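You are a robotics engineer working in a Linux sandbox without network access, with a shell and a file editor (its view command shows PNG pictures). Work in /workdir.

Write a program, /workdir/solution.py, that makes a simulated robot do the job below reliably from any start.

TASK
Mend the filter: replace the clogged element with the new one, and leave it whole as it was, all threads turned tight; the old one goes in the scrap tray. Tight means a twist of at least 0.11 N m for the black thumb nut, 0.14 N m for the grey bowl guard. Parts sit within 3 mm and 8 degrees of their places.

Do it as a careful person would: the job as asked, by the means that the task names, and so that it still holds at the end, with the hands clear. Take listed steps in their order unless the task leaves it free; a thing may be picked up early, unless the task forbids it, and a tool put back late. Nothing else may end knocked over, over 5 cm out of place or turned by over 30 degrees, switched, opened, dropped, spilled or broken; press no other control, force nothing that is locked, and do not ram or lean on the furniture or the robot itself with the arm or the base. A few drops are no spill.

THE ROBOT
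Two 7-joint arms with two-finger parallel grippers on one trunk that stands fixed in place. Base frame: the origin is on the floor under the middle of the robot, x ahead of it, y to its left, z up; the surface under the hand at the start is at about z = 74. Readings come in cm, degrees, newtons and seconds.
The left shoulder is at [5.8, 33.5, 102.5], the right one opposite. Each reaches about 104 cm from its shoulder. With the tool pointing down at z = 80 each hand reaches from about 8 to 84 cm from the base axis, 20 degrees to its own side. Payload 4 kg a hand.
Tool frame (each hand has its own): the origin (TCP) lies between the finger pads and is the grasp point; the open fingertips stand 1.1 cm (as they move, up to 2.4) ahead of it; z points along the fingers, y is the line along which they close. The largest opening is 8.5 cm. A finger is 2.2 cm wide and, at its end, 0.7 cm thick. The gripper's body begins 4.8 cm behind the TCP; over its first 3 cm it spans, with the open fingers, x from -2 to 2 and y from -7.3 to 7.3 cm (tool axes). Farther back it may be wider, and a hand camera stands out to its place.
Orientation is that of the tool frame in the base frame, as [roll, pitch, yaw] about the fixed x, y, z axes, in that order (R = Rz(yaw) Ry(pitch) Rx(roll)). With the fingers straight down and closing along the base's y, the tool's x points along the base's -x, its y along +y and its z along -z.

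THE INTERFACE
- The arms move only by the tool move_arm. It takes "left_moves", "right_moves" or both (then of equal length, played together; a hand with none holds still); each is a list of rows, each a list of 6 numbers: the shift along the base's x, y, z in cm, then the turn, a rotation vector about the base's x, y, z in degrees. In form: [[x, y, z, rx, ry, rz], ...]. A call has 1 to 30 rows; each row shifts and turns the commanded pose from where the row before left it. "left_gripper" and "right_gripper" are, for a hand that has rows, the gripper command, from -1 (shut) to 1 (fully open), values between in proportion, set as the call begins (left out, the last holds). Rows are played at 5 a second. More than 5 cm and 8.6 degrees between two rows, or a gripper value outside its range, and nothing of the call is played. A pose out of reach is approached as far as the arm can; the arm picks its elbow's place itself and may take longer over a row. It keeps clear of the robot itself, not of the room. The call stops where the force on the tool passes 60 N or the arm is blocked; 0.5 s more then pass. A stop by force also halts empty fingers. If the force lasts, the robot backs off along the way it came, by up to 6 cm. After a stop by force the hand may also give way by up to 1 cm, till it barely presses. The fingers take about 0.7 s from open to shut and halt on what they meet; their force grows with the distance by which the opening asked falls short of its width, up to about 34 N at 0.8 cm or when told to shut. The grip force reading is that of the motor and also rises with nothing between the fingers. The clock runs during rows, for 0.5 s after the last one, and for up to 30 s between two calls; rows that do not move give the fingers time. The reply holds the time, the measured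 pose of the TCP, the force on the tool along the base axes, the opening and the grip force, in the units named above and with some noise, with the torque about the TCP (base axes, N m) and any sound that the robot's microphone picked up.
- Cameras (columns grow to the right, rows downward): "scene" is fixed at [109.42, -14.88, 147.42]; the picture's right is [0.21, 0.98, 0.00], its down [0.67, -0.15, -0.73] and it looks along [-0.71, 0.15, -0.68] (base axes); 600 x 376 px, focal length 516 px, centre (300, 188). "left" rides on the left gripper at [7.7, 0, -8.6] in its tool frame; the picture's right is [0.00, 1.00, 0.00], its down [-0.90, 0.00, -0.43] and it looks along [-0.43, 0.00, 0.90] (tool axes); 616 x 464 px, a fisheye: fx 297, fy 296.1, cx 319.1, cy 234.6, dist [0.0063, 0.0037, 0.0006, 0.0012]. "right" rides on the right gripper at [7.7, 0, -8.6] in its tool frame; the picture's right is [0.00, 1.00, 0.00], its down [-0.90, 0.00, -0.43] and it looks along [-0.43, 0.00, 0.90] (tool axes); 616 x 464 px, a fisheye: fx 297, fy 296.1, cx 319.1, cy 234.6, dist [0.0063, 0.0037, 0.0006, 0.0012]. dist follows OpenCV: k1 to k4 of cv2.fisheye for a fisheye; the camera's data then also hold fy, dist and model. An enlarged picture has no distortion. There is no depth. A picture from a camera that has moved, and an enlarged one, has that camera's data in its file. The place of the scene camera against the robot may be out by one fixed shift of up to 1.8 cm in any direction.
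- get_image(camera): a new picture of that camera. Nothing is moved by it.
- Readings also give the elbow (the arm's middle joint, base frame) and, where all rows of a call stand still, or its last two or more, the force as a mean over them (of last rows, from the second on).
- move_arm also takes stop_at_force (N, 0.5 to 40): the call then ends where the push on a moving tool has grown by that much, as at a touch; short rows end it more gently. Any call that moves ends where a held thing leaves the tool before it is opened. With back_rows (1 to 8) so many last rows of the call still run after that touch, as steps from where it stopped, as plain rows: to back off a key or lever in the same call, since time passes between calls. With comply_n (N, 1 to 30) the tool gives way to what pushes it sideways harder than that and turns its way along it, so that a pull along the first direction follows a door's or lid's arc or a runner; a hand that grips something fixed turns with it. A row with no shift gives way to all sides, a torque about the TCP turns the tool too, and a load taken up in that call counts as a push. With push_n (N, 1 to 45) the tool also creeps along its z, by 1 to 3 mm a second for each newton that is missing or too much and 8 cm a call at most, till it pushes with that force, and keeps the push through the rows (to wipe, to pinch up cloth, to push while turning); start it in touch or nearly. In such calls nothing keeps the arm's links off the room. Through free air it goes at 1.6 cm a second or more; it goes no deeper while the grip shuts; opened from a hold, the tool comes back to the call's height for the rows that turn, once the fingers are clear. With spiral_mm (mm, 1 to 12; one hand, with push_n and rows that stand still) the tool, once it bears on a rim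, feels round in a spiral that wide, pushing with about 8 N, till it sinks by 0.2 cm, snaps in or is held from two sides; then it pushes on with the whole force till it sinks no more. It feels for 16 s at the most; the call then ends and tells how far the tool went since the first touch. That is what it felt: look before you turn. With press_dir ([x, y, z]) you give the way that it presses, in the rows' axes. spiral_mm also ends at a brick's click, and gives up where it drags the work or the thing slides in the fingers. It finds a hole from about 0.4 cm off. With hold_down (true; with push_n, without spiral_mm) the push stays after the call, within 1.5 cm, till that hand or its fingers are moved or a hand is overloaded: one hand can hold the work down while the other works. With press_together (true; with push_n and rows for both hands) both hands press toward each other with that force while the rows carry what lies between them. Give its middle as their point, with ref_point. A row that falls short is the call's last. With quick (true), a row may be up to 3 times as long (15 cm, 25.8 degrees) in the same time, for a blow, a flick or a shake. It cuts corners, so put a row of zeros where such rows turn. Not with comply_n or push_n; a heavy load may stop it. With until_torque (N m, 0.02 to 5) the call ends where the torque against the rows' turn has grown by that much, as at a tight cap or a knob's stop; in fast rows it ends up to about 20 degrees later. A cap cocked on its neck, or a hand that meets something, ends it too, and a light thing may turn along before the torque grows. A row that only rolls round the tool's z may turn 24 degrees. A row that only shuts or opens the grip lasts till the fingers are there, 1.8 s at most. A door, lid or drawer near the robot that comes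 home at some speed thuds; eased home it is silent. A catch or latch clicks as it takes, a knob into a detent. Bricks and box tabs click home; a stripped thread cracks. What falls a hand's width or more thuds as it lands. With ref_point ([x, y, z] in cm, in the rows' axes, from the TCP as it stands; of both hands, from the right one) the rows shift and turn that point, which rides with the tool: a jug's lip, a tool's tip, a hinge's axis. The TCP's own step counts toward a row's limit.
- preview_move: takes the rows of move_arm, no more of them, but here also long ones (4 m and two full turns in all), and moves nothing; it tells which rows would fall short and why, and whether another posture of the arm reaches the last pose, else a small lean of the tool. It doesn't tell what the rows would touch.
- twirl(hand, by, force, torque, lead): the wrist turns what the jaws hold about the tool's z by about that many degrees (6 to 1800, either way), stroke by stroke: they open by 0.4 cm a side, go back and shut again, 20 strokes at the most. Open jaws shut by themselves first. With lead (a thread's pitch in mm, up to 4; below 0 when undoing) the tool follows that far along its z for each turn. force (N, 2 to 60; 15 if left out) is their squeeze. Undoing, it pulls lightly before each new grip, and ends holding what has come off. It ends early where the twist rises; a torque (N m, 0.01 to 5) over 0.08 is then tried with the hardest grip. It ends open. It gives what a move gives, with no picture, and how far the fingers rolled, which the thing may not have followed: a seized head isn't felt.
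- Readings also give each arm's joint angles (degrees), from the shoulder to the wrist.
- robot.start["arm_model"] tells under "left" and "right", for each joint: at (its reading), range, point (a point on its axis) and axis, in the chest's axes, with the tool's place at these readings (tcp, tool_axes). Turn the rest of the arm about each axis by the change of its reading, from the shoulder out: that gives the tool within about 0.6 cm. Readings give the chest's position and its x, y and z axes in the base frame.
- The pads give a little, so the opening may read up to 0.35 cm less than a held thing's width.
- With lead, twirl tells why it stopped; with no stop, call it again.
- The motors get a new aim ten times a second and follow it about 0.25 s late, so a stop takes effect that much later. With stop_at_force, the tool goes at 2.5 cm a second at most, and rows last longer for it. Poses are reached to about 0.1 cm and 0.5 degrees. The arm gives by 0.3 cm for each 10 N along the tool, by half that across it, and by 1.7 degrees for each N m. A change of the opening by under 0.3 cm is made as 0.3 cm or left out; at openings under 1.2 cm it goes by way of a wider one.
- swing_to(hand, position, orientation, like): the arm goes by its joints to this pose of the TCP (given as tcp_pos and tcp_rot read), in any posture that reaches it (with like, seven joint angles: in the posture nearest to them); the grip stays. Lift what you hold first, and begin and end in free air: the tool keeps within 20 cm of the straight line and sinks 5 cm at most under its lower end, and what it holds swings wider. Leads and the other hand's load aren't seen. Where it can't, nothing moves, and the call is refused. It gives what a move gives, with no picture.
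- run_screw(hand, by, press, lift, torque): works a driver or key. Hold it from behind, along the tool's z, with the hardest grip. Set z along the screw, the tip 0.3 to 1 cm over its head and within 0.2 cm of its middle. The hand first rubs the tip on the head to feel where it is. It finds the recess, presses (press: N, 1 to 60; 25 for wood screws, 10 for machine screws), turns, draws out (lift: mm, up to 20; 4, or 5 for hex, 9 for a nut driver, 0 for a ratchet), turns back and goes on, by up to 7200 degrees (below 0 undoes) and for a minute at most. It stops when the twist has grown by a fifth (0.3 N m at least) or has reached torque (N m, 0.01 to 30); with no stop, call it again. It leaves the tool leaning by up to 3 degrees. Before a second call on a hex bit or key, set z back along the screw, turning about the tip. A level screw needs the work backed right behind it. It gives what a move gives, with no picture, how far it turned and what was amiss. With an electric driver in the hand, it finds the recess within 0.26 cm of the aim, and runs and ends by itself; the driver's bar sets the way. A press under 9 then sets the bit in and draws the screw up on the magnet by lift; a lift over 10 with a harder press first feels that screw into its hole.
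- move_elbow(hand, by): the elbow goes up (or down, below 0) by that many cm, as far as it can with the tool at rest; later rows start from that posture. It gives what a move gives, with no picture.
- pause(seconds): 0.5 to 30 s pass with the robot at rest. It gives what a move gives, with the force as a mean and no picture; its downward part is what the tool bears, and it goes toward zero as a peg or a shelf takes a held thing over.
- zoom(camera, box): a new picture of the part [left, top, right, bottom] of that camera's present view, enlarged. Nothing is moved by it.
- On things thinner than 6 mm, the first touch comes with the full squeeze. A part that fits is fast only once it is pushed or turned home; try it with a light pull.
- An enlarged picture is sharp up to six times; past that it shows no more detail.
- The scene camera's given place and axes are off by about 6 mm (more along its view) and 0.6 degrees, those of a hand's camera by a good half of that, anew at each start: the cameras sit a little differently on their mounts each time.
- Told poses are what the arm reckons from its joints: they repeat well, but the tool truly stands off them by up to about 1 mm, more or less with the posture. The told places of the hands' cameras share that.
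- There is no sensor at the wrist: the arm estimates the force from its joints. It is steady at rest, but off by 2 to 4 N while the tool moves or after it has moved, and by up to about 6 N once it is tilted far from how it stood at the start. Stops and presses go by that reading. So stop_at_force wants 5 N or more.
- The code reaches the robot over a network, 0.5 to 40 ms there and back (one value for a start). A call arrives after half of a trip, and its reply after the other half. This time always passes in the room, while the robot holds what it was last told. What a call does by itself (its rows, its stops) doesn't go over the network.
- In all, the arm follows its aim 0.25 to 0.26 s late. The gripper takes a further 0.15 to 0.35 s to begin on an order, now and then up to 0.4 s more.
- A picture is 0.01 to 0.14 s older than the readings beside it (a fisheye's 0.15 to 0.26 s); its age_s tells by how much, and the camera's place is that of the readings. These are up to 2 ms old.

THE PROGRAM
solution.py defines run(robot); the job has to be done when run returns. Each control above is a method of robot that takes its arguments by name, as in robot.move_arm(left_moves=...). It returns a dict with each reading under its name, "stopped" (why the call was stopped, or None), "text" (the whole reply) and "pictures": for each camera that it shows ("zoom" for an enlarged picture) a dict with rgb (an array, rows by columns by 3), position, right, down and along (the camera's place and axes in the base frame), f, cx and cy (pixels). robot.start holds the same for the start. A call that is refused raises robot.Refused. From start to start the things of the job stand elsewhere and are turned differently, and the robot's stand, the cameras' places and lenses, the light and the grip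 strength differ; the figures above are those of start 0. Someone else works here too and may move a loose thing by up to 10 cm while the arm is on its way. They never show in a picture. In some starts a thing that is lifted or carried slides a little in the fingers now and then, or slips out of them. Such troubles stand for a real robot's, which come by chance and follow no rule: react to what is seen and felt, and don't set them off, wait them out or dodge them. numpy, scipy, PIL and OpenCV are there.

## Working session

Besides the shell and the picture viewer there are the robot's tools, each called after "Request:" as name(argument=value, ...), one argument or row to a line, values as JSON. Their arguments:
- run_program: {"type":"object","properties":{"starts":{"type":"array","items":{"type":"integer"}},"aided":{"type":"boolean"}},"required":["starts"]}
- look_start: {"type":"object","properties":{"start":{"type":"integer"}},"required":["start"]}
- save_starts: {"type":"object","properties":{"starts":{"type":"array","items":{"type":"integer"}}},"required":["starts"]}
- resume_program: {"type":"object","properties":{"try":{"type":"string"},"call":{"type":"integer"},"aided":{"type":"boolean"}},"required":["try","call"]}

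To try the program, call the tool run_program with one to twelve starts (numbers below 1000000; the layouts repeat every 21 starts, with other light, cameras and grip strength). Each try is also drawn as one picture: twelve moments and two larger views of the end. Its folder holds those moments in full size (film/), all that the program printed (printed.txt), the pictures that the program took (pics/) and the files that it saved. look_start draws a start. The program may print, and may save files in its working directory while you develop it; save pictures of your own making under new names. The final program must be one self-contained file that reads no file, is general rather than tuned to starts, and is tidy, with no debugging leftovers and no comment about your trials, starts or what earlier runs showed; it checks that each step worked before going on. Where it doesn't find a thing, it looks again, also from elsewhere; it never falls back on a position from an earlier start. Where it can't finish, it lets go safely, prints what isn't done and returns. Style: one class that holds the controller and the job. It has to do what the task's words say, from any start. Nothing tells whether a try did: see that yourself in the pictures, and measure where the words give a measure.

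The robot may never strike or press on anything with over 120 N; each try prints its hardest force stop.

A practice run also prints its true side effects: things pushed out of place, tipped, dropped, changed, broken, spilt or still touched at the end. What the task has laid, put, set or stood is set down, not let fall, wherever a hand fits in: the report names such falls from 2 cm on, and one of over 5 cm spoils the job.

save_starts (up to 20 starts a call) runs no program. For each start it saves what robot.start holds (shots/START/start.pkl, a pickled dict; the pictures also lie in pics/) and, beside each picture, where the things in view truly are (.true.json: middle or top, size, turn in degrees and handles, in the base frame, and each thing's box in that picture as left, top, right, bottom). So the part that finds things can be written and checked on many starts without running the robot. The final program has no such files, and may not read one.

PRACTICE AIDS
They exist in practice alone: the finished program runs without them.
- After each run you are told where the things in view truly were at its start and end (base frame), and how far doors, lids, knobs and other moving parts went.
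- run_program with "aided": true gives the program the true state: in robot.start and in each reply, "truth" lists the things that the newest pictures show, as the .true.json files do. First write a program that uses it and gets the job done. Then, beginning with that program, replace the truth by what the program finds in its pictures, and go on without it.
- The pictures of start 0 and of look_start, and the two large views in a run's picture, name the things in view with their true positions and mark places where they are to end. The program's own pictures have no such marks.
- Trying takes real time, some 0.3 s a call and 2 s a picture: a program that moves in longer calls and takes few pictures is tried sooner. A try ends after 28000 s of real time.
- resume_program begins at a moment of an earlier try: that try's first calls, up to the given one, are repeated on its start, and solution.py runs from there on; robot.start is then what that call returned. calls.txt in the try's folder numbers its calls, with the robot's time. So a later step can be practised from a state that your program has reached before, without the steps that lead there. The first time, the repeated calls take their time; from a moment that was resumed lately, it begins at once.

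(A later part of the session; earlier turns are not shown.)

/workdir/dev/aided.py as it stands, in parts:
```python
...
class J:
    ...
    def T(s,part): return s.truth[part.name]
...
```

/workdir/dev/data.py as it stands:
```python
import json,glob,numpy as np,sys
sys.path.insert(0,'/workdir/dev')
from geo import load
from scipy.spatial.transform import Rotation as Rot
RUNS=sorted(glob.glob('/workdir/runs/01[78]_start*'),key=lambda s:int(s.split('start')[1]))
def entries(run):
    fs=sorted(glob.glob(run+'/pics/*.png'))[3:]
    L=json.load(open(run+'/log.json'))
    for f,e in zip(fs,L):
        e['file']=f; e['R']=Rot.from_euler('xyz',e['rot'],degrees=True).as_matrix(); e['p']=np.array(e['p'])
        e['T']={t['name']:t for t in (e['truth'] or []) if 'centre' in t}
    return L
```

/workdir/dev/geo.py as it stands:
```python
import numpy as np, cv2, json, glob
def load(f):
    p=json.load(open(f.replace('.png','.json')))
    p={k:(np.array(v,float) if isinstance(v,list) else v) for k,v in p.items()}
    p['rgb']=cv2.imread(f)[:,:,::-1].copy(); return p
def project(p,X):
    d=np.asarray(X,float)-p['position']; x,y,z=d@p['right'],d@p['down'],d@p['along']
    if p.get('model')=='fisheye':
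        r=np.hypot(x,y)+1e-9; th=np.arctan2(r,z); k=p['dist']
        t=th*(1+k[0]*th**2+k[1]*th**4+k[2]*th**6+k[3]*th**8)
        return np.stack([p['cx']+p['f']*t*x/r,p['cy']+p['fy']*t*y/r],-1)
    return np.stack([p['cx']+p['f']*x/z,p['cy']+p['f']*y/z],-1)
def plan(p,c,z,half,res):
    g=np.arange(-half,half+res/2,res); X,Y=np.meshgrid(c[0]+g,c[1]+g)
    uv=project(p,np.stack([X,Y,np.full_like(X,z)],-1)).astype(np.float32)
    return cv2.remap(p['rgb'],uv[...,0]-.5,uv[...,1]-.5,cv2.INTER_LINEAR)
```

View /workdir/pics/m.png

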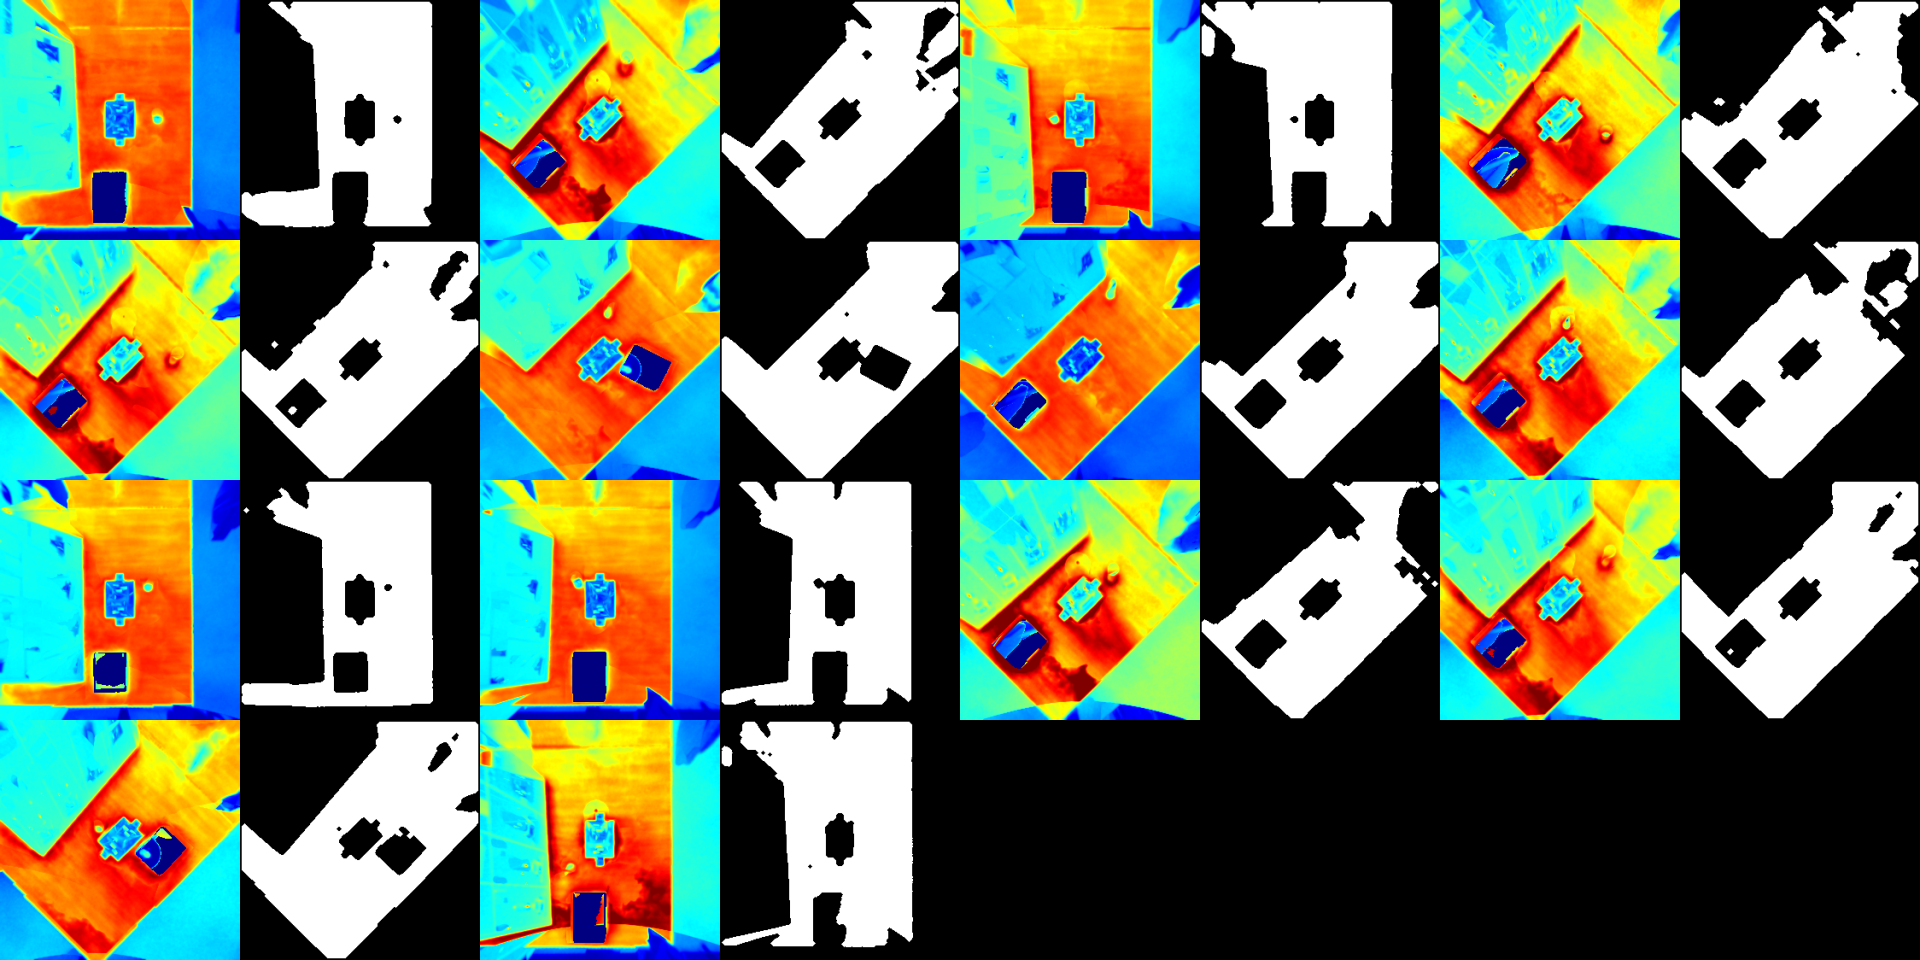

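```bash
cd /workdir; python3 - <<'E'
import pickle,sys,numpy as np; sys.path.insert(0,'dev')
from data import *
for s in (0,7):
    st=pickle.load(open(f'shots/{s}/start.pkl','rb'))
    print(list(st)); print(st['arm_model']['right']); print(st['chest position'],st['chest axes'],st['right_tcp_pos'],st['left_tcp_pos']); print({k:v for k,v in st['pictures']['right'].items() if k!='rgb'})
P=np.array([[*pickle.load(open(f'shots/{s}/start.pkl','rb'))['right_tcp_pos'],*pickle.load(open(f'shots/{s}/start.pkl','rb'))['left_tcp_pos'],*pickle.load(open(f'shots/{s}/start.pkl','rb'))['chest position']] for s in range(21)]); print(P.min(0),P.max(0))
L=entries(RUNS[3]); m=np.array([e['R'].T@(load(e['file'])['position']-e['p']) for e in L]); print(m.mean(0),m.std(0))
E
```

```text
['stopped', 'text', 'clock', 'left_tcp_pos', 'left_tcp_rot', 'left_force', 'left_wrist_torque', 'left_grip_width', 'left_finger_force', 'left_joint angles', 'left_elbow', 'right_tcp_pos', 'right_tcp_rot', 'right_force', 'right_wrist_torque', 'right_grip_width', 'right_finger_force', 'right_joint angles', 'right_elbow', 'chest position', 'chest axes', 'pictures', 'arm_model']
{'at': [11.67, 21.29, -29.03, 71.09, 10.13, 90.05, 141.0], 'range': [[-175.0, 175.0], [-126.0, 126.0], [-175.0, 175.0], [2.0, 145.0], [-175.0, 175.0], [-117.0, 117.0], [-175.0, 175.0]], 'point': [[6.0, -33.0, -12.84], [6.11, -33.53, 0.0], [13.72, -32.6, 19.6], [20.81, -30.57, 39.32], [36.61, -16.97, 39.46], [44.83, -10.29, 39.48], [44.82, -10.26, 22.73]], 'axis': [[0.0, 0.0, 1.0], [-0.2024, 0.9793, 0.0], [-0.3556, -0.0735, -0.9317], [-0.6197, 0.7648, 0.1762], [-0.7771, -0.6293, -0.0016], [-0.6293, 0.7771, 0.0003], [-0.0004, -0.0006, 1.0]], 'slides': [False, False, False, False, False, False, False], 'tcp': [44.83, -10.25, 8.53], 'tool_axes':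 [[-1.0, 0.0, -0.0004], [0.0, 1.0, 0.0006], [0.0004, 0.0006, -1.0]]}
[0.01, -0.02, 102.45] [[1.0, 0.0, 0.0], [0.0, 1.0, 0.0], [0.0, 0.0, 1.0]] [44.83, -10.26, 111.01] [42.02, 18.59, 106.52]
{'position': array([ 37.17, -10.37, 119.65]), 'right': array([-1.1e-03,  1.0e+00,  6.0e-04]), 'down': array([9.026e-01, 7.000e-04, 4.304e-01]), 'along': array([ 0.4304,  0.0011, -0.9026]), 'f': 297.0, 'cx': 319.1, 'cy': 234.6, 'fy': 296.1, 'dist': array([0.0063, 0.0037, 0.0006, 0.0012]), 'model': 'fisheye', 'age_s': 0.232}
['stopped', 'text', 'clock', 'left_tcp_pos', 'left_tcp_rot', 'left_force', 'left_wrist_torque', 'left_grip_width', 'left_finger_force', 'left_joint angles', 'left_elbow', 'right_tcp_pos', 'right_tcp_rot', 'right_force', 'right_wrist_torque', 'right_grip_width', 'right_finger_force', 'right_joint angles', 'right_elbow', 'chest position', 'chest axes', 'pictures', 'arm_model']
{'at': [2.03, 15.34, -30.51, 79.98, 7.73, 86.68, 147.95], 'range': [[-175.0, 175.0], [-126.0, 126.0], [-175.0, 175.0], [2.0, 145.0], [-175.0, 175.0], [-117.0, 117.0], [-175.0, 175.0]], 'point': [[6.0, -33.0, -12.84], [6.02, -33.54, 0.0], [11.6, -33.98, 20.29], [16.83, -33.24, 40.66], [34.14, -21.66, 39.57], [43.09, -16.02, 38.97], [43.1, -16.0, 22.22]], 'axis': [[0.0, 0.0, 1.0], [-0.0353, 0.9994, 0.0], [-0.2644, -0.0093, -0.9644], [-0.5197, 0.8437, 0.1343], [-0.846, -0.5302, 0.0567], [-0.531, 0.8474, 0.0], [-0.001, -0.0006, 1.0]], 'slides': [False, False, False, False, False, False, False], 'tcp': [43.11, -15.99, 8.02], 'tool_axes': [[-1.0, -0.0005, -0.001], [-0.0005, 1.0, 0.0006], [0.001, 0.0006, -1.0]]}
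[-0.0, -0.01, 102.49] [[1.0, 0.0, 0.0], [0.0, 1.0, 0.0], [0.0, 0.0, 1.0]] [43.11, -15.98, 110.49] [43.43, 15.1, 105.41]
{'position': array([ 35.54, -15.9 , 119.05]), 'right': array([-5.0e-04,  1.0e+00,  1.4e-03]), 'down': array([ 9.023e-01, -1.000e-04,  4.313e-01]), 'along': array([ 0.4313,  0.0014, -0.9023]), 'f': 297.0, 'cx': 319.1, 'cy': 234.6, 'fy': 296.1, 'dist': array([0.0063, 0.0037, 0.0006, 0.0012]), 'model': 'fisheye', 'age_s': 0.176}
[ 3.5740e+01 -3.0150e+01  1.0527e+02  3.5760e+01  4.9500e+00  1.0541e+02
 -2.0000e-02 -3.0000e-02  1.0245e+02] [ 4.8150e+01 -1.0260e+01  1.1587e+02  5.0010e+01  2.3750e+01  1.1592e+02
  2.0000e-02  2.0000e-02  1.0249e+02]
[ 7.71912765 -0.10619521 -8.65767956] [0.05976561 0.08776691 0.01519167]
```

```bash
cd /workdir; python3 - <<'E'
import pickle,sys,numpy as np; sys.path.insert(0,'dev')
from data import *
np.set_printoptions(precision=3,suppress=True,linewidth=200)
for run in (RUNS[3],RUNS[5]):
  s=int(run.split('start')[1]); st=pickle.load(open(f'shots/{s}/start.pkl','rb')); c=st['pictures']['right']
  R0=Rot.from_euler('xyz',st['right_tcp_rot'],degrees=True).as_matrix(); C=lambda c:np.array([c['right'],c['down'],c['along']]).T
  M=R0.T@C(c); m=R0.T@(c['position']-st['right_tcp_pos']); print(m)
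  for e in entries(run):
    if 'right' in e['file'].split('/')[-1]:
        p=load(e['file']); R=C(p)@M.T; t=p['position']-R@m
        print(e['tag'].ljust(26),e['p'],t,t-e['p'],Rot.from_matrix(R@e['R'].T).as_rotvec(degrees=True), Rot.from_matrix(R).as_euler('xyz',degrees=True))
E
```

```text
[ 7.82 -0.09 -8.62]
survey                     [ 48.    -5.95 107.92] [ 48.003  -5.929 107.989] [0.003 0.021 0.069] [ 0.033 -0.022  0.028] [-179.933   10.122  179.822]
above                      [62.19  2.77 96.01] [62.213  2.77  96.047] [ 0.023 -0.     0.037] [ 0.007  0.023 -0.017] [179.898  -0.024 167.483]
round                      [62.2   2.79 94.  ] [62.234  2.777 93.999] [ 0.034 -0.013 -0.001] [ 0.003  0.014 -0.026] [179.9    -0.014 167.474]
round                      [62.22  2.81 90.07] [62.148  2.606 90.084] [-0.072 -0.204  0.014] [ 0.142 -0.031 -0.029] [-179.9     -0.045   77.471]
round                      [62.17  2.81 93.93] [61.897  2.696 93.972] [-0.273 -0.114  0.042] [ 0.079 -0.148  0.002] [-179.891   -0.127  -12.498]
round                      [62.24  2.8  89.99] [62.089  2.868 90.029] [-0.151  0.068  0.039] [-0.063 -0.154  0.049] [-179.736    0.071 -102.451]
tray                       [49.51 19.84 91.98] [49.538 19.764 92.027] [ 0.028 -0.076  0.047] [-0.018  0.042  0.034] [-179.759   -0.021  140.534]
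in tray                    [49.52 19.75 92.02] [49.545 19.668 92.036] [ 0.025 -0.082  0.016] [0.034 0.078 0.028] [179.824   0.119 140.528]
far new element            [ 57.43 -10.56  90.03] [ 57.408 -10.685  90.054] [-0.022 -0.125  0.024] [ 0.093  0.082 -0.057] [179.838  -0.418 113.743]
far blue baffle            [ 67.76 -11.45  89.94] [ 67.777 -11.601  89.965] [ 0.017 -0.151  0.025] [0.095 0.051 0.01 ] [-179.983   -0.407  108.91 ]
far black thumb nut        [50.13 -3.66 89.98] [50.137 -3.79  90.012] [ 0.007 -0.13   0.032] [0.069 0.003 0.036] [179.864  -0.059 123.536]
far clear filter cover     [46.52  4.33 90.1 ] [46.54   4.239 90.127] [ 0.02  -0.091  0.027] [ 0.073  0.065 -0.001] [179.999  -0.098 132.199]
far grey bowl guard        [38.81 11.98 90.07] [38.81  11.915 90.102] [ 0.    -0.065  0.032] [0.101 0.044 0.015] [179.744   0.005 143.715]
end                        [62.21  2.75 89.95] [61.999  2.846 89.997] [-0.211  0.096  0.047] [-0.025 -0.102 -0.012] [-179.797   -0.023  -91.312]
[ 7.72   0.067 -8.64 ]
survey                     [ 47.99  -5.95 107.99] [ 47.979  -5.93  108.011] [-0.011  0.02   0.021] [ 0.012  0.077 -0.064] [179.988  10.123 179.833]
above                      [62.23 -4.35 95.92] [62.203 -4.348 95.911] [-0.027  0.002 -0.009] [-0.059  0.032 -0.087] [-179.934   -0.213  162.313]
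round                      [62.22 -4.31 94.  ] [62.202 -4.297 93.994] [-0.018  0.013 -0.006] [ 0.012  0.008 -0.018] [179.991  -0.112 161.882]
round                      [62.28 -4.29 90.02] [62.154 -4.221 90.019] [-0.126  0.069 -0.001] [ 0.053  0.067 -0.059] [179.98    0.071  71.941]
round                      [62.26 -4.32 94.  ] [62.202 -4.149 93.963] [-0.058  0.171 -0.037] [ 0.06   0.049 -0.024] [-179.757    0.165  -17.924]
round                      [62.21 -4.32 90.01] [62.258 -4.203 90.011] [0.048 0.117 0.001] [-0.023  0.067 -0.028] [-179.957    0.157 -108.128]
tray                       [ 59.98 -17.25  92.02] [ 59.886 -17.24   92.004] [-0.094  0.01  -0.016] [ 0.043  0.03  -0.046] [179.517   0.05  106.454]
in tray                    [ 59.93 -17.25  91.98] [ 59.824 -17.218  91.963] [-0.106  0.032 -0.017] [ 0.041  0.104 -0.011] [179.988   0.032 105.889]
far new element            [75.52 -6.41 89.99] [75.433 -6.266 89.981] [-0.087  0.144 -0.009] [-0.011  0.023 -0.058] [179.997  -8.074  20.742]
far blue baffle            [52.14  5.66 90.01] [52.061  5.675 89.99 ] [-0.079  0.015 -0.02 ] [-0.004  0.105 -0.091] [179.884  -0.064 129.809]
far black thumb nut        [48.71 -6.68 89.99] [48.641 -6.683 89.976] [-0.069 -0.003 -0.014] [ 0.029  0.092 -0.047] [-179.937   -0.172  121.453]
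far clear filter cover     [42.36 -1.51 90.1 ] [42.286 -1.498 90.072] [-0.074  0.012 -0.028] [-0.032  0.052 -0.097] [-179.939    0.091  130.403]
far grey bowl guard        [42.45  9.68 89.99] [42.348  9.676 89.987] [-0.102 -0.004 -0.003] [ 0.061  0.062 -0.066] [-179.807   -0.087  139.934]
end                        [62.13 -4.37 94.48] [62.182 -4.253 94.479] [ 0.052  0.117 -0.001] [ 0.028  0.002 -0.003] [179.995  -0.072 -96.903]
```

```bash
cd /workdir; cat > dev/t5.py <<'E'
import pickle,sys,numpy as np; sys.path.insert(0,'dev')
from data import *
np.set_printoptions(precision=2,suppress=True,linewidth=200)
CAL=pickle.load(open('dev/cal.pkl','rb'))
for run in RUNS:
    L=entries(run); A=[];b=[]; A2=[]; b2=[]
    for e in L:
        p=load(e['file']); A.append(np.c_[np.eye(3)[:,:2],e['R']]); b.append(p['position']-e['p'])
        if e['tag'].startswith('held'):
            n=[k for k in e['T'] if k in e['tag']]
            if n: y=e['R'][:,1]; A2.append(y[:2]); b2.append((e['p']-e['T'][n[0]]['centre'])@y)
    A=np.vstack(A); b=np.concatenate(b); v=np.linalg.lstsq(A,b,rcond=None)[0]
    F=np.array(L[0]['T']['grey bowl guard']['centre'][:2])
    ee=np.linalg.lstsq(np.vstack([A2,.3*np.eye(2)]),np.r_[b2,0,0],rcond=None)[0] if A2 else None
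    print(run[-7:],'c',v[:2],'mount',v[2:],'rms %.3f'%(b-A@v).std(),'xy-F',CAL[run][0]-F,'minus c',CAL[run][0]-F-v[:2],'told-true',ee)
E
python3 dev/t5.py
```

```text
_start0 c [ 0.03 -0.1 ] mount [ 7.69 -0.   -8.65] rms 0.015 xy-F [ 0.03 -0.08] minus c [-0.    0.02] told-true [-0.03  0.04]
_start1 c [-0.13 -0.06] mount [ 7.69  0.01 -8.65] rms 0.016 xy-F [-0.16 -0.04] minus c [-0.03  0.02] told-true [-0.05  0.03]
_start2 c [-0.04  0.11] mount [ 7.68  0.   -8.64] rms 0.013 xy-F [-0.05  0.15] minus c [-0.01  0.04] told-true [0.01 0.02]
_start3 c [-0.14 -0.07] mount [ 7.68 -0.   -8.66] rms 0.015 xy-F [-0.07 -0.  ] minus c [0.06 0.06] told-true [0.   0.03]
_start5 c [ 0.12 -0.02] mount [ 7.68 -0.   -8.65] rms 0.015 xy-F [ 0.08 -0.1 ] minus c [-0.04 -0.08] told-true [-0.03 -0.07]
_start6 c [-0.03  0.09] mount [ 7.68 -0.   -8.64] rms 0.015 xy-F [-0.    0.18] minus c [0.03 0.09] told-true [-0.    0.03]
_start7 c [0.09 0.11] mount [ 7.64 -0.01 -8.57] rms 0.016 xy-F [0.07 0.14] minus c [-0.02  0.03] told-true [0.02 0.01]
_start8 c [0.11 0.08] mount [ 7.69 -0.   -8.65] rms 0.015 xy-F [0.08 0.14] minus c [-0.03  0.06] told-true [0.01 0.02]
_start9 c [-0.06  0.07] mount [ 7.53  0.   -8.33] rms 0.014 xy-F [-0.18  0.22] minus c [-0.11  0.15] told-true [-0.04  0.04]
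start10 c [-0.11  0.06] mount [ 7.68 -0.   -8.65] rms 0.015 xy-F [-0.09  0.08] minus c [0.03 0.02] told-true [0.03 0.  ]
start11 c [0.09 0.04] mount [ 7.68  0.01 -8.64] rms 0.015 xy-F [0.12 0.07] minus c [0.04 0.03] told-true [ 0.01 -0.02]
start13 c [ 0.12 -0.06] mount [ 7.69  0.   -8.65] rms 0.016 xy-F [ 0.13 -0.13] minus c [ 0.02 -0.08] told-true [ 0.04 -0.06]
start17 c [ 0.12 -0.03] mount [ 7.68 -0.   -8.65] rms 0.014 xy-F [ 0.09 -0.01] minus c [-0.03  0.02] told-true [-0.01  0.03]
start19 c [ 5.08 -3.53] mount [  1.51  -0.81 -14.47] rms 21.608 xy-F [-0.1   0.02] minus c [-5.18  3.55] told-true None
```

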